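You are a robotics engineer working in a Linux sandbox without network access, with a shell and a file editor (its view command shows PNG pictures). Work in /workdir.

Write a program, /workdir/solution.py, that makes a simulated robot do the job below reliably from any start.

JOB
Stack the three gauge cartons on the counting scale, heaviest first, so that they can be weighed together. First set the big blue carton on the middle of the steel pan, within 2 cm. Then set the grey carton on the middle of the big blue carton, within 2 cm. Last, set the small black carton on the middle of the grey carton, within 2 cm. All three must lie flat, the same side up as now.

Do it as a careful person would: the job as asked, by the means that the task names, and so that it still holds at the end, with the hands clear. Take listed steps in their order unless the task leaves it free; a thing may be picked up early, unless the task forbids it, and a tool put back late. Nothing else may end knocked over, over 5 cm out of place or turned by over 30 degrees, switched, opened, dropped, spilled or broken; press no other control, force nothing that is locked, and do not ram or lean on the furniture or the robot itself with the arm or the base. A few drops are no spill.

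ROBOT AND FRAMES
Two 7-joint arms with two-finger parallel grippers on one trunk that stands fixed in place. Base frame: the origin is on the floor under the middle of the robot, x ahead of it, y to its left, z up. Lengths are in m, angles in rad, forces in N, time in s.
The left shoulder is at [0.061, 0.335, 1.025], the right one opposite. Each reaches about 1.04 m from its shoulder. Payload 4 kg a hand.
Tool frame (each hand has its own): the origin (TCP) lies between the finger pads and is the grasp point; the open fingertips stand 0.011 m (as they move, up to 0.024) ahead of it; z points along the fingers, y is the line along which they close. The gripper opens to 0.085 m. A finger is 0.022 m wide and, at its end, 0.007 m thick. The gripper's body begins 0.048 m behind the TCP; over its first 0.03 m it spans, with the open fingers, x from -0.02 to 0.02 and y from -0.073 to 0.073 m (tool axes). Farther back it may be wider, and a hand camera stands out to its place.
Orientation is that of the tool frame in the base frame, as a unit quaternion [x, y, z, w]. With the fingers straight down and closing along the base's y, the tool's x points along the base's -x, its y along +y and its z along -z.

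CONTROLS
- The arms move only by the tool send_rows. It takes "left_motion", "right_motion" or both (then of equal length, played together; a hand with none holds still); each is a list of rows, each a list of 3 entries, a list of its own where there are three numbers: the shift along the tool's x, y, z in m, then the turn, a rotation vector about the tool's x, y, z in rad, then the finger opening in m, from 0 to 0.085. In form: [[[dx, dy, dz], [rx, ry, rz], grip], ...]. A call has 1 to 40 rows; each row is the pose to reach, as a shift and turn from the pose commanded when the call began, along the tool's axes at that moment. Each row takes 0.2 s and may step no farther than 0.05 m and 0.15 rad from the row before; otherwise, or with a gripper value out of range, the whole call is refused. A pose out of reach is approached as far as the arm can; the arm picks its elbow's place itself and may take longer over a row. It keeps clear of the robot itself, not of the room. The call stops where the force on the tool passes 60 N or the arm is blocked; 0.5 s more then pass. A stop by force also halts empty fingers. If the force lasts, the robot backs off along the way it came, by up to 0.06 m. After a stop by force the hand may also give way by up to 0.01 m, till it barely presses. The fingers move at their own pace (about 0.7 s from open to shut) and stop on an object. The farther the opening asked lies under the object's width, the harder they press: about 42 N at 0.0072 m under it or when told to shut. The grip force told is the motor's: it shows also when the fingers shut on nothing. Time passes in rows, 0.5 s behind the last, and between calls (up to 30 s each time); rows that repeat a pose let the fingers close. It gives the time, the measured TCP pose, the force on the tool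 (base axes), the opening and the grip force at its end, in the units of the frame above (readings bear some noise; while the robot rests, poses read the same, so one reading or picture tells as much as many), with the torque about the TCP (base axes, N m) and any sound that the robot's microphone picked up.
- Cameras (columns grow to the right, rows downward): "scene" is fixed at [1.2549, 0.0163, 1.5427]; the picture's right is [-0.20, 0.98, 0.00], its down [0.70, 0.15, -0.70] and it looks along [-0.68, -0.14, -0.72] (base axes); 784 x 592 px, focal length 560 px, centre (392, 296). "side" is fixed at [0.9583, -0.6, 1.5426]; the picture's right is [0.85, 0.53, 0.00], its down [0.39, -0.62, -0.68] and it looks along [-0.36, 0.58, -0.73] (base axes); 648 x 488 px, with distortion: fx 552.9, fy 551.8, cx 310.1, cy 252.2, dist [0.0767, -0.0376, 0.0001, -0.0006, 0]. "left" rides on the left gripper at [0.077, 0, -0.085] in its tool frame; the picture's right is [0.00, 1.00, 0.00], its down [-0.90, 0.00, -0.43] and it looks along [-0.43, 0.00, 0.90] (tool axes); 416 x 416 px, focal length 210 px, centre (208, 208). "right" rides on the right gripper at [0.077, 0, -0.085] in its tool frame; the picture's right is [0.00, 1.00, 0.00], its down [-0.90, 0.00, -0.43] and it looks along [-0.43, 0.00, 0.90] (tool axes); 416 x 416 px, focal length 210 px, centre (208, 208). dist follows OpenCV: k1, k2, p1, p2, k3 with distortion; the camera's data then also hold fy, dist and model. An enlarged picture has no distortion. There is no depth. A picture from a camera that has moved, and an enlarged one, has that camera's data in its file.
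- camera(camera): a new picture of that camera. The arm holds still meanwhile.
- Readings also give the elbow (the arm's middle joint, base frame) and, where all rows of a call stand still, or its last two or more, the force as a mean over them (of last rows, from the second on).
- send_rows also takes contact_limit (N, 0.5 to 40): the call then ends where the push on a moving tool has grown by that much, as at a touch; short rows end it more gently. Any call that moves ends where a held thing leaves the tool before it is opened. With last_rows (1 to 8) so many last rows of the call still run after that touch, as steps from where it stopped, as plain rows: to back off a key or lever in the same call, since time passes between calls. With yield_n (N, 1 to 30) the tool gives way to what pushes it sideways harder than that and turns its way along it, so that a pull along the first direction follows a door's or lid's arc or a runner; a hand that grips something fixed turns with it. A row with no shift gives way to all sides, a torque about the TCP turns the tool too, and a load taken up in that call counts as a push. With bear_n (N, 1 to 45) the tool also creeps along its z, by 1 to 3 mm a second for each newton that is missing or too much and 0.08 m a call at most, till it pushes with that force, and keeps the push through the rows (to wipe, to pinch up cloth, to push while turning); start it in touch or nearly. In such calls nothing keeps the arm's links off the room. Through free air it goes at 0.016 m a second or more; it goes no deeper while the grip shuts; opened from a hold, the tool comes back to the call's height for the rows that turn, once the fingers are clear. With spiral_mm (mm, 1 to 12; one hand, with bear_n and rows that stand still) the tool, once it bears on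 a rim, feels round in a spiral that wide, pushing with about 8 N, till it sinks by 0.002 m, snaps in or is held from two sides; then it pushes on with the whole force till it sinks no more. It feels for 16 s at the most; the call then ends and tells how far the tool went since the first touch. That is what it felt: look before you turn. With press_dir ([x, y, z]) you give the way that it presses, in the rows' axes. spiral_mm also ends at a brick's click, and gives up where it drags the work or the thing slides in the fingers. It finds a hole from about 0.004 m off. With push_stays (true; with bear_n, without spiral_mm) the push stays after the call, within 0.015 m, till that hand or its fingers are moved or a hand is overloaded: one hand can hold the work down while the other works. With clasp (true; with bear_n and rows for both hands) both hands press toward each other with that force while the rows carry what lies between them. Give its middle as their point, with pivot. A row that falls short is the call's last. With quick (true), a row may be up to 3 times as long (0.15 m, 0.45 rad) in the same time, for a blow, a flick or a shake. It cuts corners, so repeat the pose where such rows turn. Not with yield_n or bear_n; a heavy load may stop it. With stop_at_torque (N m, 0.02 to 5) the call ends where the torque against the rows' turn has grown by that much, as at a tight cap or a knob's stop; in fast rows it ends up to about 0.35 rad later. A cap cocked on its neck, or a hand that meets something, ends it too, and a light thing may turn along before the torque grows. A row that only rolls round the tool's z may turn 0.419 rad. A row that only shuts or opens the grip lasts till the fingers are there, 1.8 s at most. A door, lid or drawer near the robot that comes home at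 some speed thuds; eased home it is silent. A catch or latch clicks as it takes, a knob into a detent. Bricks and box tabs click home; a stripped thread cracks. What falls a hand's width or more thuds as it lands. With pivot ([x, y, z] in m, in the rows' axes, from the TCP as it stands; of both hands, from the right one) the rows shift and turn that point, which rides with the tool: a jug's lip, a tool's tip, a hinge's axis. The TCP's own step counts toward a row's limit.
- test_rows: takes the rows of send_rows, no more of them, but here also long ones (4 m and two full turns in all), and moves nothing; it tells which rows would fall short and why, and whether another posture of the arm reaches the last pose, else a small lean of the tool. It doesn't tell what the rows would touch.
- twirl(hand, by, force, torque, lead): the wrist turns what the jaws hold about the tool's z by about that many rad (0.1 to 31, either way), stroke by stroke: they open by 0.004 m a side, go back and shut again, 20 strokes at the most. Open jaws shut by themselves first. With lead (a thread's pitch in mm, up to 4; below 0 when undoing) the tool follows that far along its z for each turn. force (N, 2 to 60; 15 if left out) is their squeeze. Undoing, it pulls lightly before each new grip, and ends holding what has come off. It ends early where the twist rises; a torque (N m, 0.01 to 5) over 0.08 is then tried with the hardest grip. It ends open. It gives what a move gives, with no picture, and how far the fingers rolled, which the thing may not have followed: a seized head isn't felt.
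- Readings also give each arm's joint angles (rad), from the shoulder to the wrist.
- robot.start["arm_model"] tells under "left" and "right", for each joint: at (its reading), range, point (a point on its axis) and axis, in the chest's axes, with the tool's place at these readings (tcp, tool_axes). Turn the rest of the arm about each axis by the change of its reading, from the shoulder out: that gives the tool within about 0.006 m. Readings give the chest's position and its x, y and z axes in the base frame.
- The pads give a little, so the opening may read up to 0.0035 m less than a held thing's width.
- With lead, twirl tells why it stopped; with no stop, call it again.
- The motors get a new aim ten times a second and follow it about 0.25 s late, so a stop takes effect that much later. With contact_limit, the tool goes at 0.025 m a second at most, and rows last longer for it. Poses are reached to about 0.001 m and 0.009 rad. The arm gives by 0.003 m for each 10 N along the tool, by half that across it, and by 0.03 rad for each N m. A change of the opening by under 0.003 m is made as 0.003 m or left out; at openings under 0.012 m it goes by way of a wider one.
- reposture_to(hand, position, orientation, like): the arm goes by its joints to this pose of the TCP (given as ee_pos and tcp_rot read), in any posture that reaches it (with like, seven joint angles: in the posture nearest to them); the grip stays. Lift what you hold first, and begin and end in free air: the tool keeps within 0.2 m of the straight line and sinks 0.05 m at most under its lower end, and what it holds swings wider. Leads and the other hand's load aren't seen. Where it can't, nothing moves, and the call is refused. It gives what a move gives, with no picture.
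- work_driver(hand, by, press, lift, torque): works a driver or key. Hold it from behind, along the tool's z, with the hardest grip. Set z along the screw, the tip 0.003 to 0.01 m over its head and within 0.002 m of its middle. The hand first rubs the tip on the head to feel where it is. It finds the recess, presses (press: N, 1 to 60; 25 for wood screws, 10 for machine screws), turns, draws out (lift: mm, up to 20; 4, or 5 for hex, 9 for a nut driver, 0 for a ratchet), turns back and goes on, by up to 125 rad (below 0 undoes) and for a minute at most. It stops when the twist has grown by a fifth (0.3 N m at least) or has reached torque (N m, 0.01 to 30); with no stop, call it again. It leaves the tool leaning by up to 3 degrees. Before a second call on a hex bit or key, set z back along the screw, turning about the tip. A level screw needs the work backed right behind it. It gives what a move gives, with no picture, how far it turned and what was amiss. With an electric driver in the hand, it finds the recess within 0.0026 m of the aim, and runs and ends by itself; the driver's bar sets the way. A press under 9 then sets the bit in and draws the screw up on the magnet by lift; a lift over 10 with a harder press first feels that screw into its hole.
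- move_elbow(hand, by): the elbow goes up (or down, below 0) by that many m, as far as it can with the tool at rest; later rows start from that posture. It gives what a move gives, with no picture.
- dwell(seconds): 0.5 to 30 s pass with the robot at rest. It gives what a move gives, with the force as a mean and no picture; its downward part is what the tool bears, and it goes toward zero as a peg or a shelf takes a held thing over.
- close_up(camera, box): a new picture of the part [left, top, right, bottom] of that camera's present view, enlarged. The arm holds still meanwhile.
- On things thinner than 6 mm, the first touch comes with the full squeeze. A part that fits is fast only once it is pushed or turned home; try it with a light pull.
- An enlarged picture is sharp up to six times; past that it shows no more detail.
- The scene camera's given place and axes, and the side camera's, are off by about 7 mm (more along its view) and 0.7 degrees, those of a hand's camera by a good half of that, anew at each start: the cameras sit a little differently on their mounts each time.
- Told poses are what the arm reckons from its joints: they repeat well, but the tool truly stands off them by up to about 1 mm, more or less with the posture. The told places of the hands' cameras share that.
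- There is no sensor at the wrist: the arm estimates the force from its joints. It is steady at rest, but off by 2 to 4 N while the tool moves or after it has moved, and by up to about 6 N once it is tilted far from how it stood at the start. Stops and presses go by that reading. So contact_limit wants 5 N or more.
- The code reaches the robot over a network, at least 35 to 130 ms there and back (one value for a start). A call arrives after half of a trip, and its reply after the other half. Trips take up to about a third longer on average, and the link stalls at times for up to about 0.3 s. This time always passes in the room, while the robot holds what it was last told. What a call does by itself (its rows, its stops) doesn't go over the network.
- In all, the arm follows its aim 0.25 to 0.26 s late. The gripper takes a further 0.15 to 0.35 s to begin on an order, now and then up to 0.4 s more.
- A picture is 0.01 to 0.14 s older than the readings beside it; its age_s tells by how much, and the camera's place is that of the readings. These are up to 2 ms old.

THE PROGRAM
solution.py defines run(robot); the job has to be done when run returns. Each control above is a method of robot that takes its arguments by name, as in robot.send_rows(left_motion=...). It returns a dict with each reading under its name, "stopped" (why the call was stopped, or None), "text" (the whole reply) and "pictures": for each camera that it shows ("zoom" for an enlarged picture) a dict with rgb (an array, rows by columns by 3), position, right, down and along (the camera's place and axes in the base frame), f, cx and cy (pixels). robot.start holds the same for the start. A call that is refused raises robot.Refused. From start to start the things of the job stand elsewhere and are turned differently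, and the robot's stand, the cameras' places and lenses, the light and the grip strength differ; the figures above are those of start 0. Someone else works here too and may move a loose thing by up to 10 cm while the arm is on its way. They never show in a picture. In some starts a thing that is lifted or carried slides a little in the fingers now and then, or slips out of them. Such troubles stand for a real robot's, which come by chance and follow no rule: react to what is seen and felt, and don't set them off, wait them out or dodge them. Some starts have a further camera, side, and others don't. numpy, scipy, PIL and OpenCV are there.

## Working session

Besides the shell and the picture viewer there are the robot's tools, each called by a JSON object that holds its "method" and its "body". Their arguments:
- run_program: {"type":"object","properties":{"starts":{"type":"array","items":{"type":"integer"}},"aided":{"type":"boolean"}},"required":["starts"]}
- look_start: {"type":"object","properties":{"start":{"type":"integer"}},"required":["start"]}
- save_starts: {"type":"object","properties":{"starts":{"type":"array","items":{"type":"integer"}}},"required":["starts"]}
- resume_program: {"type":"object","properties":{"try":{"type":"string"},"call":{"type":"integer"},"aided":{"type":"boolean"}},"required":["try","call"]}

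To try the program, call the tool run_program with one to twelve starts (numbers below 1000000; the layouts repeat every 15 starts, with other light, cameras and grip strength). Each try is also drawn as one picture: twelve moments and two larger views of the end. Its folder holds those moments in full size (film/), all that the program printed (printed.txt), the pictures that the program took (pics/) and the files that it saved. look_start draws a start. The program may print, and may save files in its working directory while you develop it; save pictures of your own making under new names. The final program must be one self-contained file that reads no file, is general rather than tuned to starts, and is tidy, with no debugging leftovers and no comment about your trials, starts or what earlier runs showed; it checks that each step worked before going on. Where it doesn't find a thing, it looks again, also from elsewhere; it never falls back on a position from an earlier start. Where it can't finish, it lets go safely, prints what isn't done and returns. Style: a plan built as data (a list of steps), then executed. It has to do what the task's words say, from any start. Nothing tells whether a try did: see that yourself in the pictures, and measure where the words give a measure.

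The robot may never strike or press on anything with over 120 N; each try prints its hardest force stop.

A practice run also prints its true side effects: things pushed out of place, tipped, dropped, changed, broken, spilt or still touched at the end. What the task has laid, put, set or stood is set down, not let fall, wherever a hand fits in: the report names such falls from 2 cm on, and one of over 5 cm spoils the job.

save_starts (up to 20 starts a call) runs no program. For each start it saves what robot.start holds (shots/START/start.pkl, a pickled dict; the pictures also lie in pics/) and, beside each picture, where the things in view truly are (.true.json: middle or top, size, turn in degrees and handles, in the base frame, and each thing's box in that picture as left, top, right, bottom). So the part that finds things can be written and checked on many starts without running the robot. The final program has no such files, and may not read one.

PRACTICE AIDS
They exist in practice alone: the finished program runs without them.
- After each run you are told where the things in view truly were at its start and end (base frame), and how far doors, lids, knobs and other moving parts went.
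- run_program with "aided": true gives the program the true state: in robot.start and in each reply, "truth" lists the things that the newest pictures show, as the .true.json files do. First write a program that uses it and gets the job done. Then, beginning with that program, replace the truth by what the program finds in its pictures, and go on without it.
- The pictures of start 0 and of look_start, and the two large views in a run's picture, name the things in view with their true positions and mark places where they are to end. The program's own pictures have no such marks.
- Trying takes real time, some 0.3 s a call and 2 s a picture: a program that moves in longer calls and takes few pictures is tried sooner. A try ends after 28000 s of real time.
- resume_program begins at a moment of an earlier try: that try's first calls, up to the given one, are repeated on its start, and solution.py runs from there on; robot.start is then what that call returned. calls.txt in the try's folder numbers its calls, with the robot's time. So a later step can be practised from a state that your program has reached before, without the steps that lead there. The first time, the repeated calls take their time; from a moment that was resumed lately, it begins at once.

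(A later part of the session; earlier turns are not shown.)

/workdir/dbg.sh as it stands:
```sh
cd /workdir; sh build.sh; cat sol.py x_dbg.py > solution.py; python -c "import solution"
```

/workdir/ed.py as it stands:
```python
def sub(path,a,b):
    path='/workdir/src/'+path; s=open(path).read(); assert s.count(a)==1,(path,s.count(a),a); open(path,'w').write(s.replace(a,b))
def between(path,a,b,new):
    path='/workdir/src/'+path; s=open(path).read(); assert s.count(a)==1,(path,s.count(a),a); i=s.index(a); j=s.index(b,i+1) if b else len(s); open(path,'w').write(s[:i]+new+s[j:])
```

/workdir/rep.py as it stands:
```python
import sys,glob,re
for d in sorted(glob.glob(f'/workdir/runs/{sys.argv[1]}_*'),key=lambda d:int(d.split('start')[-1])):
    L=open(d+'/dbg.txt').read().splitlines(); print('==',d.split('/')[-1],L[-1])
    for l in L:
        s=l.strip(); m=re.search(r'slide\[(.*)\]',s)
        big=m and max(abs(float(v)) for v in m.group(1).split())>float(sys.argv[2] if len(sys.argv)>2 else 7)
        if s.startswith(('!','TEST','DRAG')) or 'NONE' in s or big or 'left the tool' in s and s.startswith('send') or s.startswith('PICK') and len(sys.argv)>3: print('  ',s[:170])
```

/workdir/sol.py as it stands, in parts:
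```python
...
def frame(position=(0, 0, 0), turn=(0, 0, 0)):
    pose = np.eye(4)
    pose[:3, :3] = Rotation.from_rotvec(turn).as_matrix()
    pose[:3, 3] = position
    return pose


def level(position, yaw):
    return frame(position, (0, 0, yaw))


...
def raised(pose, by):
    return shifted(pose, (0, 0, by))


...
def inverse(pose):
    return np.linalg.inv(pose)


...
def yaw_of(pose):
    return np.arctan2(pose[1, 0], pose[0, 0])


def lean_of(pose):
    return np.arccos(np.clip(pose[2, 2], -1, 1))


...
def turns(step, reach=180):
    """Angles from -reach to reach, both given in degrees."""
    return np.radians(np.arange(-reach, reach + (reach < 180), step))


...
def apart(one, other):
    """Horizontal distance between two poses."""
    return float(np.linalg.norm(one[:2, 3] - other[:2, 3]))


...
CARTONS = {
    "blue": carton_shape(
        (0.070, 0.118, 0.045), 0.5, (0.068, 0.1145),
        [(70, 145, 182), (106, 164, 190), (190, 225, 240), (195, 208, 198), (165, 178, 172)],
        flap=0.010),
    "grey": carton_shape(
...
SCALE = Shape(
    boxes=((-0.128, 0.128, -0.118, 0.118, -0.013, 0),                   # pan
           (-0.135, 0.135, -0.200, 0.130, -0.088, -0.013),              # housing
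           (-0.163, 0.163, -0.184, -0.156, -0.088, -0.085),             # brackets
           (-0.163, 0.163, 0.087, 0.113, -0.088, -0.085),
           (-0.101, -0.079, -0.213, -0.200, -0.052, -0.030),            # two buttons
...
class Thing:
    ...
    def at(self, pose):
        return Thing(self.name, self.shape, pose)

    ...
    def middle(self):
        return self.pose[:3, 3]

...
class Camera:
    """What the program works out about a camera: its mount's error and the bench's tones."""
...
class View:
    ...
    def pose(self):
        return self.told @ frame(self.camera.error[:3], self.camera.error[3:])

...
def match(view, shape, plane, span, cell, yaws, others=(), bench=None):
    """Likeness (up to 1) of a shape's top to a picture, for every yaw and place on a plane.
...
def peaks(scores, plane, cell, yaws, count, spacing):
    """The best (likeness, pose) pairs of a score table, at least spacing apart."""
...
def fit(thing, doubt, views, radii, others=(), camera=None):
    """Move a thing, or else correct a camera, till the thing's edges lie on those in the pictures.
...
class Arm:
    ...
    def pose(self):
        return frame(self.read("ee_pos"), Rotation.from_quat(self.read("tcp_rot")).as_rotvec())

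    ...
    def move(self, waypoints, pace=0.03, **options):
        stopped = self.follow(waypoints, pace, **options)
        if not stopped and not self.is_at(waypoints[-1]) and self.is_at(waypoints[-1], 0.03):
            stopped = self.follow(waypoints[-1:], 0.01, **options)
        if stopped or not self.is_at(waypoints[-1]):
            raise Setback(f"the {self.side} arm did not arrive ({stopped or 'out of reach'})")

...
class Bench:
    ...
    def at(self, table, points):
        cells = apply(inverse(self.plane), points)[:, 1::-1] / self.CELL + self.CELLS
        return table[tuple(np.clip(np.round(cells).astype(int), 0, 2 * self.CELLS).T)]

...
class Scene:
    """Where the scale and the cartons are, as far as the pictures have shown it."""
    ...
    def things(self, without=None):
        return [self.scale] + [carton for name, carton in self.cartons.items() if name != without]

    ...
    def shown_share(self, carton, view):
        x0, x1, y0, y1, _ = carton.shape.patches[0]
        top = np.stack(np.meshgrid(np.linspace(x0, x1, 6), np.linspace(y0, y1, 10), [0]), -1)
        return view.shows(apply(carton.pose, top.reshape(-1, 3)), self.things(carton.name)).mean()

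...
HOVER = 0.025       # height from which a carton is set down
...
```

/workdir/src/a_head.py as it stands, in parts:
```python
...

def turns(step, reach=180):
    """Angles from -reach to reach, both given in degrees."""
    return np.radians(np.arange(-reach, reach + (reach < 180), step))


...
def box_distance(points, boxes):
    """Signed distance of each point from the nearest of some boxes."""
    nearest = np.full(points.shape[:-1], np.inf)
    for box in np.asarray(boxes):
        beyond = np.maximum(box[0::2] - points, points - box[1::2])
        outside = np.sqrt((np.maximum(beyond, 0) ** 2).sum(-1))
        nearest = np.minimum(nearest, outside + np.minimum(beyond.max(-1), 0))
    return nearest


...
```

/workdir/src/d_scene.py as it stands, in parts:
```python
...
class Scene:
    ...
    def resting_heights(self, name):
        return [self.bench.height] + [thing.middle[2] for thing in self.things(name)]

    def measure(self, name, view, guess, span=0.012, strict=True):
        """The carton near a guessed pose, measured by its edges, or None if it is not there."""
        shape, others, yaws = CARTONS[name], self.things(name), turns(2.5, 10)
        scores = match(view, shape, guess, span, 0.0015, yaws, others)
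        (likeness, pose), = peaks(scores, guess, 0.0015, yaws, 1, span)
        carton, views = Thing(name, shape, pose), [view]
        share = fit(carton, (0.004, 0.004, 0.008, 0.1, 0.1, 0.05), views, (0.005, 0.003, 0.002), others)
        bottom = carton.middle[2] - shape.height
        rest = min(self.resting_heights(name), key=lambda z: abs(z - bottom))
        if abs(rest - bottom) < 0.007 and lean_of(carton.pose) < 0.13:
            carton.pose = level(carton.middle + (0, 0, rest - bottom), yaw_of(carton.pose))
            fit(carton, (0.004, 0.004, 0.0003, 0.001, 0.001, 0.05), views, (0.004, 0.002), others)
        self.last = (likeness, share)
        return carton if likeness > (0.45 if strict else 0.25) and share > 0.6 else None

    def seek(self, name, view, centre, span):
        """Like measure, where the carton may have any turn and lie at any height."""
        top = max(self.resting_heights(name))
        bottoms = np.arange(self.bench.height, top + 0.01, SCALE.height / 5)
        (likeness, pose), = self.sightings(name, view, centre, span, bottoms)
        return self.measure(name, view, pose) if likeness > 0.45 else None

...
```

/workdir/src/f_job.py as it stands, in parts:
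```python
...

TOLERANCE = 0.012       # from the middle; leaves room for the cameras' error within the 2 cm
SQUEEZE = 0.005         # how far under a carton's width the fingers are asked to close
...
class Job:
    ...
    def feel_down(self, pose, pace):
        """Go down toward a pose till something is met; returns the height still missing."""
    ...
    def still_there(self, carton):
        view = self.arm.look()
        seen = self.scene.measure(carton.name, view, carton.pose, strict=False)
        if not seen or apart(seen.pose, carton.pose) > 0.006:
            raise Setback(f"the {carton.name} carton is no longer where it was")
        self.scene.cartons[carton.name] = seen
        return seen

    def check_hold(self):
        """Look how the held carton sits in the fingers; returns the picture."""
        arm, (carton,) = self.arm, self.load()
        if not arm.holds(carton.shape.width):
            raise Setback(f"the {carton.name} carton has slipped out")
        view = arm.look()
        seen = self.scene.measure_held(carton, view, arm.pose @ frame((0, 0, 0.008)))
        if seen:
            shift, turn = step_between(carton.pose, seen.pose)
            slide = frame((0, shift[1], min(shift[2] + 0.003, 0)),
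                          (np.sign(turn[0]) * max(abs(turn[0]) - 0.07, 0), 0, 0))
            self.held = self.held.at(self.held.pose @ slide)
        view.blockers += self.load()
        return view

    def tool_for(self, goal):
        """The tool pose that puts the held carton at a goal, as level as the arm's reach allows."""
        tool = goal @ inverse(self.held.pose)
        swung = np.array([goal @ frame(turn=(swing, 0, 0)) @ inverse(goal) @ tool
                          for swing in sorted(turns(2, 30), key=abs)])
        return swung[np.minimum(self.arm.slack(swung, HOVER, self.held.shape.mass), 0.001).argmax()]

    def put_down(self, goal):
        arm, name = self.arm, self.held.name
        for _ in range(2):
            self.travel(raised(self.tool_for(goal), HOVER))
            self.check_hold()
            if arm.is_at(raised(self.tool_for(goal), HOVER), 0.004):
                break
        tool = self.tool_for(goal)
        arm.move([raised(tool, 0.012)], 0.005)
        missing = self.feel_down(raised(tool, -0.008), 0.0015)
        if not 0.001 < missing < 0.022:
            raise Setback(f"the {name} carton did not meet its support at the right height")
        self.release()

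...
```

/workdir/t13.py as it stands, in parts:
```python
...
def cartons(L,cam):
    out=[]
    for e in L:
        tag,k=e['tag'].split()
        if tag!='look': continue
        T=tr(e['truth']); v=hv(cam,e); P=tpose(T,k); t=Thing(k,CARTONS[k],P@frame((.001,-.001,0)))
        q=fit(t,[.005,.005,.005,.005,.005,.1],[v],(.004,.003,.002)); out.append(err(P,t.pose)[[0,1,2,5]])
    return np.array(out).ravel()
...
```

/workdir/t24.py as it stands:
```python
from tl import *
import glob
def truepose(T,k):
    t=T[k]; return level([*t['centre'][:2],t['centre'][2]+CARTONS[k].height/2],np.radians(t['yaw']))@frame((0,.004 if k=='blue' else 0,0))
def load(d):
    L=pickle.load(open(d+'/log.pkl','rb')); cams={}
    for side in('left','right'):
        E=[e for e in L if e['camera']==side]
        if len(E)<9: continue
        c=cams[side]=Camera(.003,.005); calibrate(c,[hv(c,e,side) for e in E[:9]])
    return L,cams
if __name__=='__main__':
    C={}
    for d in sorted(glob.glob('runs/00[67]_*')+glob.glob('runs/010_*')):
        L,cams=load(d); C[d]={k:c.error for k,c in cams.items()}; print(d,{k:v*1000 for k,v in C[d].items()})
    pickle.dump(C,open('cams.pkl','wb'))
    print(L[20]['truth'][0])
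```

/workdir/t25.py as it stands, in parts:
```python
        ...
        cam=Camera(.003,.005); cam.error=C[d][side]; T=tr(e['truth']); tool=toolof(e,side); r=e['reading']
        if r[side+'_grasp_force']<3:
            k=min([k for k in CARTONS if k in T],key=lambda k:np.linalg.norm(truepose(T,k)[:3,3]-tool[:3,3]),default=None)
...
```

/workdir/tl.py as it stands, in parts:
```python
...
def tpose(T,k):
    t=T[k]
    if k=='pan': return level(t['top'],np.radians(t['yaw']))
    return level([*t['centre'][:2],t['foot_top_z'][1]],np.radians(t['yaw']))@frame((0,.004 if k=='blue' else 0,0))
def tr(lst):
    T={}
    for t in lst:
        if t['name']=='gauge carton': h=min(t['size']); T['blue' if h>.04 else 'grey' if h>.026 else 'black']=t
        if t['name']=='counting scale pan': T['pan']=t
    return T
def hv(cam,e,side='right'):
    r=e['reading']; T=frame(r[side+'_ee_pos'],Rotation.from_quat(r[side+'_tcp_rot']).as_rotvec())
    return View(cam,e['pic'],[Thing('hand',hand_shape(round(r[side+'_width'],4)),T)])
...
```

```bash
cd /workdir; cat > t26.py <<'EOF'
from t24 import *
C=pickle.load(open('cams.pkl','rb')); rng=np.random.default_rng(0); R=[]
def both(S,name,view,guess,rest):
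    shape,others,yaws=CARTONS[name],S.things(name),turns(2.5,10)
    scores=match(view,shape,guess,.012,.0015,yaws,others); (like,pose),=peaks(scores,guess,.0015,yaws,1,.012)
    free=Thing(name,shape,pose); s1=fit(free,(0.004,0.004,0.008,0.1,0.1,0.05),[view],(0.005,0.003,0.002),others)
    flat=free.at(level((*pose[:2,3],rest),yaw_of(pose))); s2=fit(flat,(0.004,0.004,0.0003,0.001,0.001,0.05),[view],(0.005,0.003,0.002),others)
    return like,free,s1,flat,s2
for d in list(C):
    L=pickle.load(open(d+'/log.pkl','rb')); pan=None
    for e in L: pan=tr(e['truth']).get('pan',pan)
    for i,e in enumerate(L):
        side=e['camera']
        if side not in C[d] or e['reading'][side+'_grasp_force']>3 or i<11: continue
        cam=Camera(.003,.005); cam.error=C[d][side]; T=tr(e['truth']); T['pan']=pan; v=hv(cam,e,side)
        S=Scene.__new__(Scene); S.scale=Thing('scale',SCALE,tpose(T,'pan')); S.cartons={k:Thing(k,CARTONS[k],truepose(T,k)) for k in CARTONS if k in T}
        for k,c in S.cartons.items():
            dist=np.linalg.norm(c.middle-v.pose[:3,3])
            if dist>.3 or S.shown_share(c,v)<.8 or T[k]['tilt']>1: continue
            like,free,s1,flat,s2=both(S,k,v,c.pose,c.middle[2]); row=[list(CARTONS).index(k),dist,like,s1,s2,(free.middle[2]-c.middle[2])*1e3,np.degrees(lean_of(free.pose)),apart(free.pose,c.pose)*1e3,apart(flat.pose,c.pose)*1e3]
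            a=rng.choice([-1,1])*np.radians(10); W=raised(c.pose@frame(turn=(a,0,0)),.009)@inverse(c.pose)
            v2=hv(cam,e,side); v2.told=W@v2.told; v2.blockers=[b.at(W@b.pose) for b in v2.blockers]; S2=Scene.__new__(Scene); S2.scale=S.scale.at(W@S.scale.pose); S2.cartons={j:b.at(W@b.pose) for j,b in S.cartons.items()}
            like,free,s1,flat,s2=both(S2,k,v2,c.pose,c.middle[2]); R.append(row+[like,s1,s2,(free.middle[2]-c.middle[2])*1e3,np.degrees(lean_of(free.pose))])
R=np.array(R); np.save('lv.npy',R); np.set_printoptions(precision=2)
print(len(R)); print('flat err pct',np.percentile(R[:,8],[50,90,99,100]),'free',np.percentile(R[:,7],[50,90,99,100]))
print('level cartons: s2-s1',np.percentile(R[:,4]-R[:,3],[0,1,5,25,50]),'s2',np.percentile(R[:,4],[0,1,5,25,50]))
print('tilted: s2-s1',np.percentile(R[:,11]-R[:,10],[50,75,95,99,100]),'s2',np.percentile(R[:,11],[5,25,50,75,95]),'lean',np.percentile(R[:,13],[5,25,50,75,95]),'s1',np.percentile(R[:,10],[5,25,50]))
print(R[(abs(R[:,5])>6)|(R[:,6]>7)|(R[:,8]>3.5)][:,:9])
EOF
python t26.py
```

```text
238
flat err pct [1.17 2.5  4.32 4.57] free [1.28 2.68 4.03 4.27]
level cartons: s2-s1 [-0.2  -0.13 -0.09 -0.03  0.  ] s2 [0.77 0.8  0.87 0.93 0.97]
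tilted: s2-s1 [-0.13 -0.03  0.    0.04  0.19] s2 [0.55 0.65 0.72 0.8  0.93] lean [1.17 3.29 4.86 6.51 9.75] s1 [0.7  0.8  0.89]
[[0.   0.24 0.86 0.98 0.93 0.73 2.89 4.27 4.39]
 [0.   0.24 0.84 1.   0.96 1.69 1.28 3.4  3.87]
 [0.   0.24 0.85 0.98 1.   1.85 2.5  3.47 3.67]
 [0.   0.24 0.84 0.96 0.96 1.17 4.33 4.21 4.43]
 [0.   0.24 0.83 0.96 1.   2.76 2.39 3.98 4.57]
 [0.   0.25 0.86 0.98 0.98 1.19 2.27 3.66 4.14]
 [0.   0.24 0.83 0.96 0.96 1.63 1.65 3.72 4.11]
 [0.   0.25 0.85 0.96 1.   1.51 2.57 3.88 4.22]
 [0.   0.25 0.85 0.96 0.96 1.11 2.36 3.75 4.17]
 [1.   0.24 0.81 1.   0.87 3.43 7.11 0.16 0.55]
 [0.   0.25 0.87 0.96 1.   1.38 2.36 4.06 4.2 ]
 [2.   0.24 0.86 1.   0.94 5.2  7.23 0.94 0.91]
 [2.   0.17 0.8  0.94 0.97 1.19 7.13 0.12 0.25]
 [2.   0.24 0.89 1.   0.88 7.07 7.53 2.65 1.36]
 [2.   0.24 0.88 1.   0.84 7.62 7.44 3.24 0.7 ]]
```

```bash
cd /workdir; python - <<'EOF'
import sys; sys.path.insert(0,'/workdir')
from ed import *
between('d_scene.py','    def measure(','    def seek(','''    def measure(self, name, view, guess, least_likeness=0.45):
        """The carton near a guessed pose, measured by its edges, or None if it is not there.

        It is taken to lie flat on something known, unless its edges clearly say otherwise.
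        """
        shape, others, yaws = CARTONS[name], self.things(name), turns(2.5, 10)
        scores = match(view, shape, guess, 0.012, 0.0015, yaws, others)
        (likeness, pose), = peaks(scores, guess, 0.0015, yaws, 1, 0.012)
        carton, radii = Thing(name, shape, pose), (0.005, 0.003, 0.002)
        share = fit(carton, (0.004, 0.004, 0.008, 0.1, 0.1, 0.05), [view], radii, others)
        height = min(np.add(self.resting_heights(name), shape.height),
                     key=lambda z: abs(z - carton.middle[2]))
        if abs(height - carton.middle[2]) < 0.013 and lean_of(carton.pose) < 0.22:
            eye = view.pose[:3, 3]
            place = eye + (carton.middle - eye) * (height - eye[2]) / (carton.middle[2] - eye[2])
            flat = carton.at(level(place, yaw_of(carton.pose)))
            flat_share = fit(flat, (0.004, 0.004, 0.0003, 0.001, 0.001, 0.05), [view], radii, others)
            if flat_share > share - 0.25:
                carton, share = flat, max(share, flat_share)
        self.last = (likeness, share)
        return carton if likeness > least_likeness and share > 0.6 else None

''')
f='f_job.py'
sub(f,'carton.pose, strict=False)','carton.pose, 0.25)')
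sub(f,'''            slide = frame((0, shift[1], min(shift[2] + 0.003, 0)),
                          (np.sign(turn[0]) * max(abs(turn[0]) - 0.07, 0), 0, 0))''','''            slide = frame((0, beyond(shift[1], 0.003), min(beyond(shift[2], 0.003), 0)),
                          (beyond(turn[0], 0.1), 0, 0))''')
sub('a_head.py','''def turns(''','''def beyond(value, noise):
    """The part of a measured value that cannot be put down to noise."""
    return value - np.clip(value, -noise, noise)


def turns(''')
sub('a_head.py','''        beyond = np.maximum(box[0::2] - points, points - box[1::2])
        outside = np.sqrt((np.maximum(beyond, 0) ** 2).sum(-1))
        nearest = np.minimum(nearest, outside + np.minimum(beyond.max(-1), 0))''','''        gaps = np.maximum(box[0::2] - points, points - box[1::2])
        outside = np.sqrt((np.maximum(gaps, 0) ** 2).sum(-1))
        nearest = np.minimum(nearest, outside + np.minimum(gaps.max(-1), 0))''')
sub(f,'''        tool = self.tool_for(goal)
        arm.move([raised(tool, 0.012)], 0.005)
        missing = self.feel_down(raised(tool, -0.008), 0.0015)
        if not 0.001 < missing < 0.022:''','''        arm.move([raised(self.tool_for(goal), HOVER - 0.005)], 0.005)
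        if not 0.001 < self.feel_down(raised(self.tool_for(goal), -0.016), 0.0015) < 0.033:''')
sub(f,'TOLERANCE = 0.012 ','TOLERANCE = 0.011 ')
EOF
sh dbg.sh
```

```text
(no output)
```

{"method": "run_program", "body": {"starts": [15,16,17,18,19,20,21,22,23,24,26,27], "aided": true}}

```text
start 15: the program ran to its end; ended at 214 s after 129 calls; force stops 0; side effects: none; picture: runs/011_start15/film.png
truly, at the start (base frame, m): gauge carton middle [0.525, -0.097, 0.822], turned -45.0 degrees; counting scale pan top [0.849, 0.029, 0.888], turned -45.0 degrees; gauge carton middle [0.632, -0.181, 0.817], turned -45.0 degrees; gauge carton middle [0.701, -0.372, 0.809], turned -45.0 degrees; counting scale tare button middle [0.639, -0.054, 0.847], slid to -0.0 (shut 0.0, open 0.003); counting scale one piece button middle [0.688, -0.104, 0.847], slid to -0.0 (shut 0.0, open 0.003); scale pan middle [0.849, 0.029, 0.883], slid to -0.0 (shut -0.002, open 0.006)
truly, at the end (base frame, m): gauge carton middle [0.846, 0.025, 0.909], turned -45.0 degrees; counting scale pan top [0.849, 0.029, 0.887], turned -45.0 degrees; gauge carton middle [0.849, 0.029, 0.949], turned -45.0 degrees; gauge carton middle [0.847, 0.03, 0.975], turned -45.0 degrees
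truly, parts that move: counting scale tare button slides from 0 (shut) to 3 (open) mm: -0 at the start, -0 to -0 on the way, -0 at the end; counting scale one piece button slides from 0 (shut) to 3 (open) mm: -0 at the start, -0 to -0 on the way, -0 at the end; scale pan slides from -2 (shut) to 6 (open) mm: -0 at the start, -0 to 1.6 on the way, 1.2 at the end; counting scale power switch turns from 0 (shut) to 70 (open) degrees: 0 at the start, 0 to 0 on the way, 0 at the end; first sorting bench top drawer slides from 0 (shut) to 380 (open) mm: 0 at the start, 0 to 0 on the way, 0 at the end; first sorting bench middle drawer slides from 0 (shut) to 380 (open) mm: 0 at the start, 0 to 0 on the way, 0 at the end
set the grey carton on the blue one: the grey carton is no longer where it was

start 16: the program ran to its end; ended at 249 s after 139 calls; force stops 0; side effects: none; picture: runs/011_start16/film.png
truly, at the start (base frame, m): gauge carton middle [0.374, -0.367, 0.822], turned -90.0 degrees; counting scale pan top [0.67, -0.53, 0.888], turned -90.0 degrees; gauge carton middle [0.376, -0.44, 0.817], turned -90.0 degrees; gauge carton middle [0.566, -0.719, 0.809], turned -90.0 degrees; counting scale tare button middle [0.463, -0.44, 0.847], slid to -0.0 (shut 0.0, open 0.003); counting scale one piece button middle [0.463, -0.51, 0.847], slid to -0.0 (shut 0.0, open 0.003); counting scale power switch middle [0.455, -0.61, 0.845], turned to 0.0 degrees (shut 0.0, open 70.0)
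truly, at the end (base frame, m): gauge carton middle [0.664, -0.53, 0.909], turned -90.0 degrees; gauge carton middle [0.669, -0.53, 0.949], turned -90.0 degrees; gauge carton middle [0.669, -0.529, 0.975], turned -91.0 degrees; counting scale tare button middle [0.463, -0.44, 0.847], slid to -0.0 (shut 0.0, open 0.003); counting scale one piece button middle [0.463, -0.51, 0.847], slid to -0.0 (shut 0.0, open 0.003); counting scale power switch middle [0.455, -0.61, 0.845], turned to 0.0 degrees (shut 0.0, open 70.0)
truly, parts that move: counting scale tare button slides from 0 (shut) to 3 (open) mm: -0 at the start, -0 to -0 on the way, -0 at the end; counting scale one piece button slides from 0 (shut) to 3 (open) mm: -0 at the start, -0 to -0 on the way, -0 at the end; counting scale power switch turns from 0 (shut) to 70 (open) degrees: 0 at the start, 0 to 0 on the way, 0 at the end; scale pan slides from -2 (shut) to 6 (open) mm: -0 at the start, -0 to 1.7 on the way, 1.2 at the end; first sorting bench top drawer slides from 0 (shut) to 380 (open) mm: 0 at the start, 0 to 0 on the way, 0 at the end; first sorting bench middle drawer slides from 0 (shut) to 380 (open) mm: 0 at the start, 0 to 0 on the way, 0 at the end
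set the grey carton on the blue one: the arm cannot carry the grey carton with this grasp

start 17: the program ran to its end; ended at 213 s after 126 calls; force stops 0; side effects: none; picture: runs/011_start17/film.png
truly, at the start (base frame, m): gauge carton middle [0.448, -0.098, 0.822], turned -45.0 degrees; counting scale pan top [0.778, 0.099, 0.888], turned -45.0 degrees; gauge carton middle [0.532, -0.155, 0.817], turned -45.0 degrees; gauge carton middle [0.731, -0.239, 0.809], turned -45.0 degrees; counting scale tare button middle [0.568, 0.016, 0.847], slid to -0.0 (shut 0.0, open 0.003); counting scale one piece button middle [0.617, -0.033, 0.847], slid to -0.0 (shut 0.0, open 0.003); counting scale power switch middle [0.682, -0.109, 0.845], turned to 0.0 degrees (shut 0.0, open 70.0); scale pan middle [0.778, 0.099, 0.883], slid to -0.0 (shut -0.002, open 0.006)
truly, at the end (base frame, m): gauge carton middle [0.774, 0.096, 0.909], turned -44.0 degrees; counting scale pan top [0.778, 0.099, 0.887], turned -45.0 degrees; gauge carton middle [0.778, 0.1, 0.949], turned -44.0 degrees; gauge carton middle [0.777, 0.1, 0.975], turned -45.0 degrees
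truly, parts that move: counting scale tare button slides from 0 (shut) to 3 (open) mm: -0 at the start, -0 to -0 on the way, -0 at the end; counting scale one piece button slides from 0 (shut) to 3 (open) mm: -0 at the start, -0 to -0 on the way, -0 at the end; counting scale power switch turns from 0 (shut) to 70 (open) degrees: 0 at the start, 0 to 0 on the way, 0 at the end; scale pan slides from -2 (shut) to 6 (open) mm: -0 at the start, -0 to 1.6 on the way, 1.2 at the end; first sorting bench top drawer slides from 0 (shut) to 380 (open) mm: 0 at the start, 0 to 0 on the way, 0 at the end
set the blue carton on the middle of the pan: the blue carton is no longer where it was

start 18: the program ran to its end; ended at 200 s after 123 calls; force stops 0; side effects: none; picture: runs/011_start18/film.png
truly, at the start (base frame, m): gauge carton middle [0.514, 0.102, 0.824], turned -45.0 degrees; counting scale pan top [0.813, 0.135, 0.888], turned -45.0 degrees; gauge carton middle [0.508, -0.054, 0.817], turned -45.0 degrees; gauge carton middle [0.677, -0.082, 0.809], turned -45.0 degrees; counting scale tare button middle [0.603, 0.052, 0.847], slid to -0.0 (shut 0.0, open 0.003); counting scale one piece button middle [0.653, 0.002, 0.847], slid to -0.0 (shut 0.0, open 0.003); counting scale power switch middle [0.718, -0.074, 0.845], turned to 0.0 degrees (shut 0.0, open 70.0)
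truly, at the end (base frame, m): gauge carton middle [0.809, 0.131, 0.909], turned -45.0 degrees; counting scale pan top [0.813, 0.135, 0.887], turned -45.0 degrees; gauge carton middle [0.814, 0.133, 0.949], turned -44.0 degrees; gauge carton middle [0.812, 0.134, 0.975], turned -44.0 degrees
truly, parts that move: counting scale tare button slides from 0 (shut) to 3 (open) mm: -0 at the start, -0 to -0 on the way, -0 at the end; counting scale one piece button slides from 0 (shut) to 3 (open) mm: -0 at the start, -0 to -0 on the way, -0 at the end; counting scale power switch turns from 0 (shut) to 70 (open) degrees: 0 at the start, 0 to 0 on the way, 0 at the end; scale pan slides from -2 (shut) to 6 (open) mm: -0 at the start, -0 to 1.7 on the way, 1.2 at the end; first sorting bench top drawer slides from 0 (shut) to 380 (open) mm: 0 at the start, 0 to 0 on the way, 0 at the end
set the black carton on the grey one: the black carton is no longer where it was

start 19: the program ran to its end; ended at 248 s after 147 calls; force stops 0; side effects: none; picture: runs/011_start19/film.png
truly, at the start (base frame, m): gauge carton middle [0.583, -0.094, 0.822], turned -45.0 degrees; counting scale pan top [0.884, 0.064, 0.888], turned -45.0 degrees; gauge carton middle [0.714, -0.174, 0.817], turned -45.0 degrees; gauge carton middle [0.74, -0.275, 0.809], turned -45.0 degrees; counting scale tare button middle [0.674, -0.019, 0.847], slid to -0.0 (shut 0.0, open 0.003); counting scale one piece button middle [0.723, -0.068, 0.847], slid to -0.0 (shut 0.0, open 0.003)
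truly, at the end (base frame, m): gauge carton middle [0.88, 0.064, 0.909], turned -85.0 degrees; counting scale pan top [0.884, 0.064, 0.887], turned -45.0 degrees; gauge carton middle [0.884, 0.064, 0.949], turned -79.0 degrees; gauge carton middle [0.883, 0.063, 0.975], turned -80.0 degrees
truly, parts that move: counting scale tare button slides from 0 (shut) to 3 (open) mm: -0 at the start, -0 to -0 on the way, -0 at the end; counting scale one piece button slides from 0 (shut) to 3 (open) mm: -0 at the start, -0 to -0 on the way, -0 at the end; counting scale power switch turns from 0 (shut) to 70 (open) degrees: 0 at the start, 0 to 0 on the way, 0 at the end; scale pan slides from -2 (shut) to 6 (open) mm: -0 at the start, -0 to 1.6 on the way, 1.2 at the end; first sorting bench top drawer slides from 0 (shut) to 380 (open) mm: 0 at the start, 0 to 0 on the way, 0 at the end

start 20: the program ran to its end; ended at 206 s after 125 calls; force stops 0; side effects: none; picture: runs/011_start20/film.png
truly, at the start (base frame, m): gauge carton middle [0.664, 0.115, 0.824], turned -45.0 degrees; counting scale pan top [0.884, 0.064, 0.888], turned -45.0 degrees; gauge carton middle [0.661, -0.159, 0.817], turned -45.0 degrees; gauge carton middle [0.782, -0.195, 0.809], turned -45.0 degrees; counting scale tare button middle [0.674, -0.019, 0.847], slid to -0.0 (shut 0.0, open 0.003)
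truly, at the end (base frame, m): gauge carton middle [0.88, 0.06, 0.909], turned -55.0 degrees; counting scale pan top [0.884, 0.064, 0.887], turned -45.0 degrees; gauge carton middle [0.886, 0.061, 0.949], turned -55.0 degrees; gauge carton middle [0.885, 0.06, 0.975], turned -55.0 degrees
truly, parts that move: counting scale tare button slides from 0 (shut) to 3 (open) mm: -0 at the start, -0 to -0 on the way, -0 at the end; counting scale one piece button slides from 0 (shut) to 3 (open) mm: -0 at the start, -0 to -0 on the way, -0 at the end; counting scale power switch turns from 0 (shut) to 70 (open) degrees: 0 at the start, 0 to 0 on the way, 0 at the end; scale pan slides from -2 (shut) to 6 (open) mm: -0 at the start, -0 to 1.6 on the way, 1.2 at the end; first sorting bench top drawer slides from 0 (shut) to 380 (open) mm: 0 at the start, 0 to 0 on the way, 0 at the end; first sorting bench middle drawer slides from 0 (shut) to 380 (open) mm: 0 at the start, 0 to 0 on the way, 0 at the end

start 21: the program ran to its end; ended at 303 s after 164 calls; force stops 0; side effects: none; picture: runs/011_start21/film.png
truly, at the start (base frame, m): gauge carton middle [0.505, -0.027, 0.822], turned -45.0 degrees; counting scale pan top [0.848, 0.099, 0.888], turned -45.0 degrees; gauge carton middle [0.646, -0.114, 0.817], turned -45.0 degrees; gauge carton middle [0.677, -0.196, 0.809], turned -45.0 degrees; counting scale tare button middle [0.639, 0.017, 0.847], slid to -0.0 (shut 0.0, open 0.003); counting scale one piece button middle [0.688, -0.033, 0.847], slid to -0.0 (shut 0.0, open 0.003); counting scale power switch middle [0.753, -0.109, 0.845], turned to 0.0 degrees (shut 0.0, open 70.0)
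truly, at the end (base frame, m): gauge carton middle [0.853, 0.102, 0.909], turned 120.0 degrees; counting scale pan top [0.848, 0.099, 0.887], turned -45.0 degrees; gauge carton middle [0.848, 0.099, 0.949], turned -59.0 degrees; gauge carton middle [0.847, 0.1, 0.975], turned -60.0 degrees
truly, parts that move: counting scale tare button slides from 0 (shut) to 3 (open) mm: -0 at the start, -0 to -0 on the way, -0 at the end; counting scale one piece button slides from 0 (shut) to 3 (open) mm: -0 at the start, -0 to -0 on the way, -0 at the end; counting scale power switch turns from 0 (shut) to 70 (open) degrees: 0 at the start, 0 to 0 on the way, 0 at the end; scale pan slides from -2 (shut) to 6 (open) mm: -0 at the start, -0 to 1.6 on the way, 1.2 at the end; first sorting bench top drawer slides from 0 (shut) to 380 (open) mm: 0 at the start, 0 to 0 on the way, 0 at the end; first sorting bench middle drawer slides from 0 (shut) to 380 (open) mm: 0 at the start, 0 to 0 on the way, 0 at the end
set the blue carton on the middle of the pan: the blue carton is no longer where it was

start 22: the program ran to its end; ended at 275 s after 163 calls; force stops 0; side effects: none; picture: runs/011_start22/film.png
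truly, at the start (base frame, m): gauge carton middle [0.619, 0.049, 0.822], turned -45.0 degrees; counting scale pan top [0.919, 0.099, 0.888], turned -45.0 degrees; gauge carton middle [0.66, -0.07, 0.817], turned -45.0 degrees; gauge carton middle [0.791, -0.237, 0.809], turned -45.0 degrees; counting scale tare button middle [0.709, 0.017, 0.847], slid to -0.0 (shut 0.0, open 0.003); counting scale one piece button middle [0.759, -0.033, 0.847], slid to -0.0 (shut 0.0, open 0.003)
truly, at the end (base frame, m): gauge carton middle [0.914, 0.097, 0.909], turned -85.0 degrees; counting scale pan top [0.919, 0.099, 0.887], turned -45.0 degrees; gauge carton middle [0.919, 0.097, 0.949], turned -85.0 degrees; gauge carton middle [0.918, 0.097, 0.975], turned -85.0 degrees
truly, parts that move: counting scale tare button slides from 0 (shut) to 3 (open) mm: -0 at the start, -0 to -0 on the way, -0 at the end; counting scale one piece button slides from 0 (shut) to 3 (open) mm: -0 at the start, -0 to -0 on the way, -0 at the end; counting scale power switch turns from 0 (shut) to 70 (open) degrees: 0 at the start, 0 to 0 on the way, 0 at the end; scale pan slides from -2 (shut) to 6 (open) mm: -0 at the start, -0 to 1.7 on the way, 1.2 at the end; first sorting bench top drawer slides from 0 (shut) to 380 (open) mm: 0 at the start, 0 to 0 on the way, 0 at the end; first sorting bench middle drawer slides from 0 (shut) to 380 (open) mm: 0 at the start, 0 to 0 on the way, 0 at the end
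set the grey carton on the blue one: the left arm did not arrive (stopped in row 6 (left hand): the held thing left the tool; the commanded pose is now the measured one)

start 23: the program ran to its end; ended at 210 s after 129 calls; force stops 0; side effects: none; picture: runs/011_start23/film.png
truly, at the start (base frame, m): gauge carton middle [0.516, -0.157, 0.822], turned -45.0 degrees; counting scale pan top [0.849, 0.029, 0.888], turned -45.0 degrees; gauge carton middle [0.596, -0.214, 0.817], turned -45.0 degrees; gauge carton middle [0.677, -0.28, 0.809], turned -45.0 degrees; counting scale tare button middle [0.639, -0.054, 0.847], slid to -0.0 (shut 0.0, open 0.003); counting scale power switch middle [0.753, -0.18, 0.845], turned to 0.0 degrees (shut 0.0, open 70.0); large hex nut middle [0.781, -0.324, 0.812], turned -70.0 degrees
truly, at the end (base frame, m): gauge carton middle [0.844, 0.025, 0.909], turned -45.0 degrees; counting scale pan top [0.849, 0.029, 0.887], turned -45.0 degrees; gauge carton middle [0.846, 0.028, 0.949], turned -44.0 degrees; gauge carton middle [0.845, 0.028, 0.975], turned -44.0 degrees
truly, parts that move: counting scale tare button slides from 0 (shut) to 3 (open) mm: -0 at the start, -0 to -0 on the way, -0 at the end; counting scale power switch turns from 0 (shut) to 70 (open) degrees: 0 at the start, 0 to 0 on the way, 0 at the end; scale pan slides from -2 (shut) to 6 (open) mm: -0 at the start, -0 to 1.6 on the way, 1.2 at the end; counting scale one piece button slides from 0 (shut) to 3 (open) mm: -0 at the start, -0 to -0 on the way, -0 at the end; first sorting bench top drawer slides from 0 (shut) to 380 (open) mm: 0 at the start, 0 to 0 on the way, 0 at the end; first sorting bench middle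 drawer slides from 0 (shut) to 380 (open) mm: 0 at the start, 0 to 0 on the way, 0 at the end
set the blue carton on the middle of the pan: the blue carton is no longer where it was

start 24: the program ran to its end; ended at 257 s after 145 calls; force stops 0; side effects: none; picture: runs/011_start24/film.png
truly, at the start (base frame, m): gauge carton middle [0.518, 0.023, 0.822], turned -45.0 degrees; counting scale pan top [0.848, 0.099, 0.888], turned -45.0 degrees; gauge carton middle [0.699, -0.169, 0.817], turned -45.0 degrees; gauge carton middle [0.744, -0.216, 0.809], turned -45.0 degrees; counting scale one piece button middle [0.688, -0.033, 0.847], slid to -0.0 (shut 0.0, open 0.003); counting scale power switch middle [0.753, -0.109, 0.845], turned to 0.0 degrees (shut 0.0, open 70.0); counting scale tare button middle [0.639, 0.017, 0.847], slid to -0.0 (shut 0.0, open 0.003); large hex nut middle [0.832, -0.244, 0.812], turned -70.0 degrees
truly, at the end (base frame, m): gauge carton middle [0.851, 0.099, 0.909], turned 121.0 degrees; counting scale pan top [0.848, 0.099, 0.887], turned -45.0 degrees; gauge carton middle [0.847, 0.097, 0.949], turned -60.0 degrees; gauge carton middle [0.845, 0.095, 0.975], turned -60.0 degrees
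truly, parts that move: counting scale one piece button slides from 0 (shut) to 3 (open) mm: -0 at the start, -0 to -0 on the way, -0 at the end; counting scale power switch turns from 0 (shut) to 70 (open) degrees: 0 at the start, 0 to 0 on the way, 0 at the end; counting scale tare button slides from 0 (shut) to 3 (open) mm: -0 at the start, -0 to -0 on the way, -0 at the end; scale pan slides from -2 (shut) to 6 (open) mm: -0 at the start, -0 to 2.2 on the way, 1.2 at the end; first sorting bench top drawer slides from 0 (shut) to 380 (open) mm: 0 at the start, 0 to 0 on the way, 0 at the end

start 26: the program ran to its end; ended at 201 s after 126 calls; force stops 0; side effects: none; picture: runs/011_start26/film.png
truly, at the start (base frame, m): gauge carton middle [0.537, -0.086, 0.822], turned -45.0 degrees; counting scale pan top [0.813, 0.064, 0.888], turned -45.0 degrees; gauge carton middle [0.542, -0.198, 0.817], turned -45.0 degrees; gauge carton middle [0.779, -0.209, 0.811], turned -45.0 degrees; counting scale tare button middle [0.603, -0.019, 0.847], slid to -0.0 (shut 0.0, open 0.003); counting scale one piece button middle [0.653, -0.068, 0.847], slid to -0.0 (shut 0.0, open 0.003); counting scale power switch middle [0.718, -0.145, 0.845], turned to 0.0 degrees (shut 0.0, open 70.0); scale pan middle [0.813, 0.064, 0.883], slid to -0.0 (shut -0.002, open 0.006)
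truly, at the end (base frame, m): gauge carton middle [0.81, 0.059, 0.909], turned -45.0 degrees; counting scale pan top [0.813, 0.064, 0.887], turned -45.0 degrees; gauge carton middle [0.813, 0.061, 0.949], turned -44.0 degrees; gauge carton middle [0.812, 0.061, 0.975], turned -45.0 degrees
truly, parts that move: counting scale tare button slides from 0 (shut) to 3 (open) mm: -0 at the start, -0 to -0 on the way, -0 at the end; counting scale one piece button slides from 0 (shut) to 3 (open) mm: -0 at the start, -0 to -0 on the way, -0 at the end; counting scale power switch turns from 0 (shut) to 70 (open) degrees: 0 at the start, 0 to 0 on the way, 0 at the end; scale pan slides from -2 (shut) to 6 (open) mm: -0 at the start, -0 to 1.5 on the way, 1.2 at the end; first sorting bench top drawer slides from 0 (shut) to 380 (open) mm: 0 at the start, 0 to 0 on the way, 0 at the end; first sorting bench middle drawer slides from 0 (shut) to 380 (open) mm: 0 at the start, 0 to 0 on the way, 0 at the end
set the blue carton on the middle of the pan: the blue carton is no longer where it was

start 27: the program ran to its end; ended at 232 s after 135 calls; force stops 0; side effects: none; picture: runs/011_start27/film.png
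truly, at the start (base frame, m): gauge carton middle [0.564, -0.1, 0.822], turned -45.0 degrees; counting scale pan top [0.849, 0.029, 0.888], turned -45.0 degrees; gauge carton middle [0.656, -0.191, 0.817], turned -45.0 degrees; gauge carton middle [0.808, -0.266, 0.809], turned -45.0 degrees; counting scale tare button middle [0.639, -0.054, 0.847], slid to -0.0 (shut 0.0, open 0.003); counting scale one piece button middle [0.688, -0.104, 0.847], slid to -0.0 (shut 0.0, open 0.003)
truly, at the end (base frame, m): gauge carton middle [0.846, 0.025, 0.909], turned -45.0 degrees; counting scale pan top [0.849, 0.029, 0.887], turned -45.0 degrees; gauge carton middle [0.849, 0.028, 0.949], turned -44.0 degrees; gauge carton middle [0.848, 0.03, 0.975], turned -44.0 degrees
truly, parts that move: counting scale tare button slides from 0 (shut) to 3 (open) mm: -0 at the start, -0 to -0 on the way, -0 at the end; counting scale one piece button slides from 0 (shut) to 3 (open) mm: -0 at the start, -0 to -0 on the way, -0 at the end; counting scale power switch turns from 0 (shut) to 70 (open) degrees: 0 at the start, 0 to 0 on the way, 0 at the end; scale pan slides from -2 (shut) to 6 (open) mm: -0 at the start, -0 to 1.7 on the way, 1.2 at the end; first sorting bench top drawer slides from 0 (shut) to 380 (open) mm: 0 at the start, 0 to 0 on the way, 0 at the end; first sorting bench middle drawer slides from 0 (shut) to 380 (open) mm: 0 at the start, 0 to 0 on the way, 0 at the end
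set the blue carton on the middle of the pan: the blue carton is no longer where it was
```

```bash
cd /workdir; python rep.py 011 9; grep -A12 "left the tool" runs/011_start22/dbg.txt | grep -v "pic#" | cut -c1-150 | head -12; grep -B4 "left the tool" runs/011_start22/dbg.txt | cut -c1-120 | head -5; grep -v "pic#" runs/011_start16/dbg.txt | awk '/PICK grey/{p=1} p' | cut -c1-260 | head -14
```

```text
== 011_start15 END cpu 48.859836309
   measure grey [69.3  4.5] NONE
   !pick: the grey carton is no longer where it was
   measure grey [12.5 20. ] NONE
== 011_start16 END cpu 53.888568084
   TEST right hand would fall short: row 4, 5 (row 4: joint 1 at its end (1 is at the shoulder); short by 0.102 m and 0.157 rad; another posture of the arm reaches the last 
   TEST right hand would fall short: row 6, 7, 8, 9, 10, 11 (row 6: joint 1, 6 at its end (1 is at the shoulder); short by 0.03 m and 0.314 rad; another posture of the arm r
   !pick: the arm cannot carry the grey carton with this grasp
   TEST right hand would fall short: row 4, 5, 6, 7, 8 (row 4: joint 1, 6 at its end (1 is at the shoulder); short by 0.01 m and 0.262 rad; another posture of the arm reache
   DRAG black [-14.9 -26.    0. ] cpu49
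   measure_held black [57.1 96.9] [ 589.  -678.2 1014.8] yaw-91 err[-0.9  1.1 -3.2] tilt 3/1 slide[-0.   0.4 -9.2  0.4  0.  -0.7]
== 011_start17 END cpu 47.151009098
   measure blue [39.4 48.9] NONE
   !pick: the blue carton is no longer where it was
   measure blue [32.4 56.5] NONE
== 011_start18 END cpu 47.454356076
   measure black [45.7 44.4] NONE
   !pick: the black carton is no longer where it was
   measure black [31.4 18.5] NONE
== 011_start19 END cpu 47.868547127999996
== 011_start20 END cpu 53.403746474
   DRAG blue [-72. -54.   0.] cpu39
   measure blue [36.4 56.5] NONE
== 011_start21 END cpu 68.344621656
   measure black [60.7 25. ] NONE
   measure blue [35.8 28.9] NONE
   !pick: the blue carton is no longer where it was
   measure blue [16.9 19.6] NONE
== 011_start22 END cpu 48.549011885000006
   send l t165 [657.8 -73.3 865.4] w 0.0451 g 0.0 f [2.0, 0.8, -2.0] stopped in row 6 (left hand): the held thing left the tool; the commanded pose is now the
   !move: the left arm did not arrive (stopped in row 6 (left hand): the held thing left the tool; the commanded pose is now the measured one)
   !pick: the left arm did not arrive (stopped in row 6 (left hand): the held thing left the tool; the commanded pose is now the measured one)
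   measure_held black [68.8 92.6] [ 862.5  -63.9 1011.5] yaw-86 err[ 0.1  0.7 -2.3] tilt 7/7 slide[ -0.3   1.6 -13.1  -6.7  -0.1  -0.6]
== 011_start23 END cpu 48.484096439
   measure black [54.3 43.8] NONE
   measure blue [11.4 29. ] NONE
   !pick: the blue carton is no longer where it was
   measure blue [14.4 21.7] NONE
== 011_start24 END cpu 52.736158687
   measure_held black [62.8 81.2] [ 800.1  -61.8 1013.8] yaw-60 err[ -0.8   5.  -11.5] tilt 0/4 slide[ -0.4   5.6 -10.3   3.4   0.   -0.6]
== 011_start26 END cpu 50.229433459
   measure blue [15.3 30. ] NONE
   !pick: the blue carton is no longer where it was
   measure blue [22.4 32.6] NONE
== 011_start27 END cpu 57.808182683
   measure blue [ 2.8 25. ] NONE
   !pick: the blue carton is no longer where it was
   measure blue [14.1 26.1] NONE
    send l t165 [657.8 -73.3 865.4] w 0.0451 g 0.0 f [2.0, 0.8, -2.0] stopped in row 6 (left hand): the held thing left the tool; the commanded pose i
  !move: the left arm did not arrive (stopped in row 6 (left hand): the held thing left the tool; the commanded pose is now the measured one)
  !pick: the left arm did not arrive (stopped in row 6 (left hand): the held thing left the tool; the commanded pose is now the measured one)
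RECOVER  cpu39
FIND grey cpu39
  measure grey [ 81.3 100. ] [659.5 -70.9 833.6] yaw-46 err[-0.4 -0.3 -0.4] tilt 0/0
  measure black [ 87. 100.] [ 789.4 -235.3  817.5] yaw-45 err[-2.4  0.1 -0.5] tilt 0/0
PICK grey left tilt48 [ 0.  -4.6 -2.7] w2.69 open0.065 out[0. 0. 0.] goal[918.3  97.1 966.5] cpu40
  measure grey [ 78.7 100. ] [659.9 -70.8 833.6] yaw-46 err[-0.2  0.1 -0.4] tilt 0/0
    send l t176 [656.3 -73.5 830.4] w 0.0651 g 0.1 f [-0.3, 1.5, -3.9] 
  feel_down -0.5
  measure grey [ 77.6 100. ] [659.6 -70.4 833.5] yaw-46 err[-0.7  0.1 -0.5] tilt 0/0
  feel_down -0.6
    pic#27 left
  measure grey [ 77.3 100. ] [660.2 -70.1 833.6] yaw-45 err[ 0.2  0.  -0.4] tilt 0/0
    send l t163 [657.4 -73.4 831.7] w 0.0497 g 15.1 f [0.1, 1.6, -0.4] 
    send l t165 [657.8 -73.3 865.4] w 0.0451 g 0.0 f [2.0, 0.8, -2.0] stopped in row 6 (left hand): the held thing left 
PICK grey right tilt-24 [ 0.   3.3 -1.3] w3.02 open0.065 out[0. 0. 0.] goal[ 669.4 -530.   966.4] cpu33
    repo r t128 [ 246.9 -396.3 1157. ] w 0.0652 g 0.0 f [-1.1, -0.5, 2.3] 
  reposture True [-2.3 -0.7 -1.1  1.6 -0.2  2.  -1.8]
    TEST right hand would fall short: row 6, 7, 8, 9, 10, 11 (row 6: joint 1, 6 at its end (1 is at the shoulder); short by 0.03 m and 0.314 rad; another posture of the arm reaches the last pose)
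  !pick: the arm cannot carry the grey carton with this grasp
RECOVER  cpu33
FIND grey cpu33
    TEST right hand would fall short: row 4, 5, 6, 7, 8 (row 4: joint 1, 6 at its end (1 is at the shoulder); short by 0.01 m and 0.262 rad; another posture of the arm reaches the last pose)
    repo r t142 [ 306.1 -480.3 1158. ] w 0.0853 g 0.1 f [-2.5, -1.4, -0.7] 
  reposture True [-2.1  1.  -2.3  1.8  0.5  1.4  0.4]
  measure grey [83.8 93.3] [ 376.6 -440.   833.4] yaw-90 err[ 0.   0.6 -0.6] tilt 0/0
PICK grey right tilt12 [ 0.  -1.7 -2.1] w2.97 open0.065 out[0. 0. 0.] goal[ 669.4 -530.   966.4] cpu34
  measure grey [ 76.5 100. ] [ 376.7 -439.4  833.4] yaw-90 err[-0.6  0.7 -0.6] tilt 0/0
    send r t152 [ 374.7 -438.9  831.2] w 0.0652 g 0.0 f [-0.3, 0.1, 1.1] 
```

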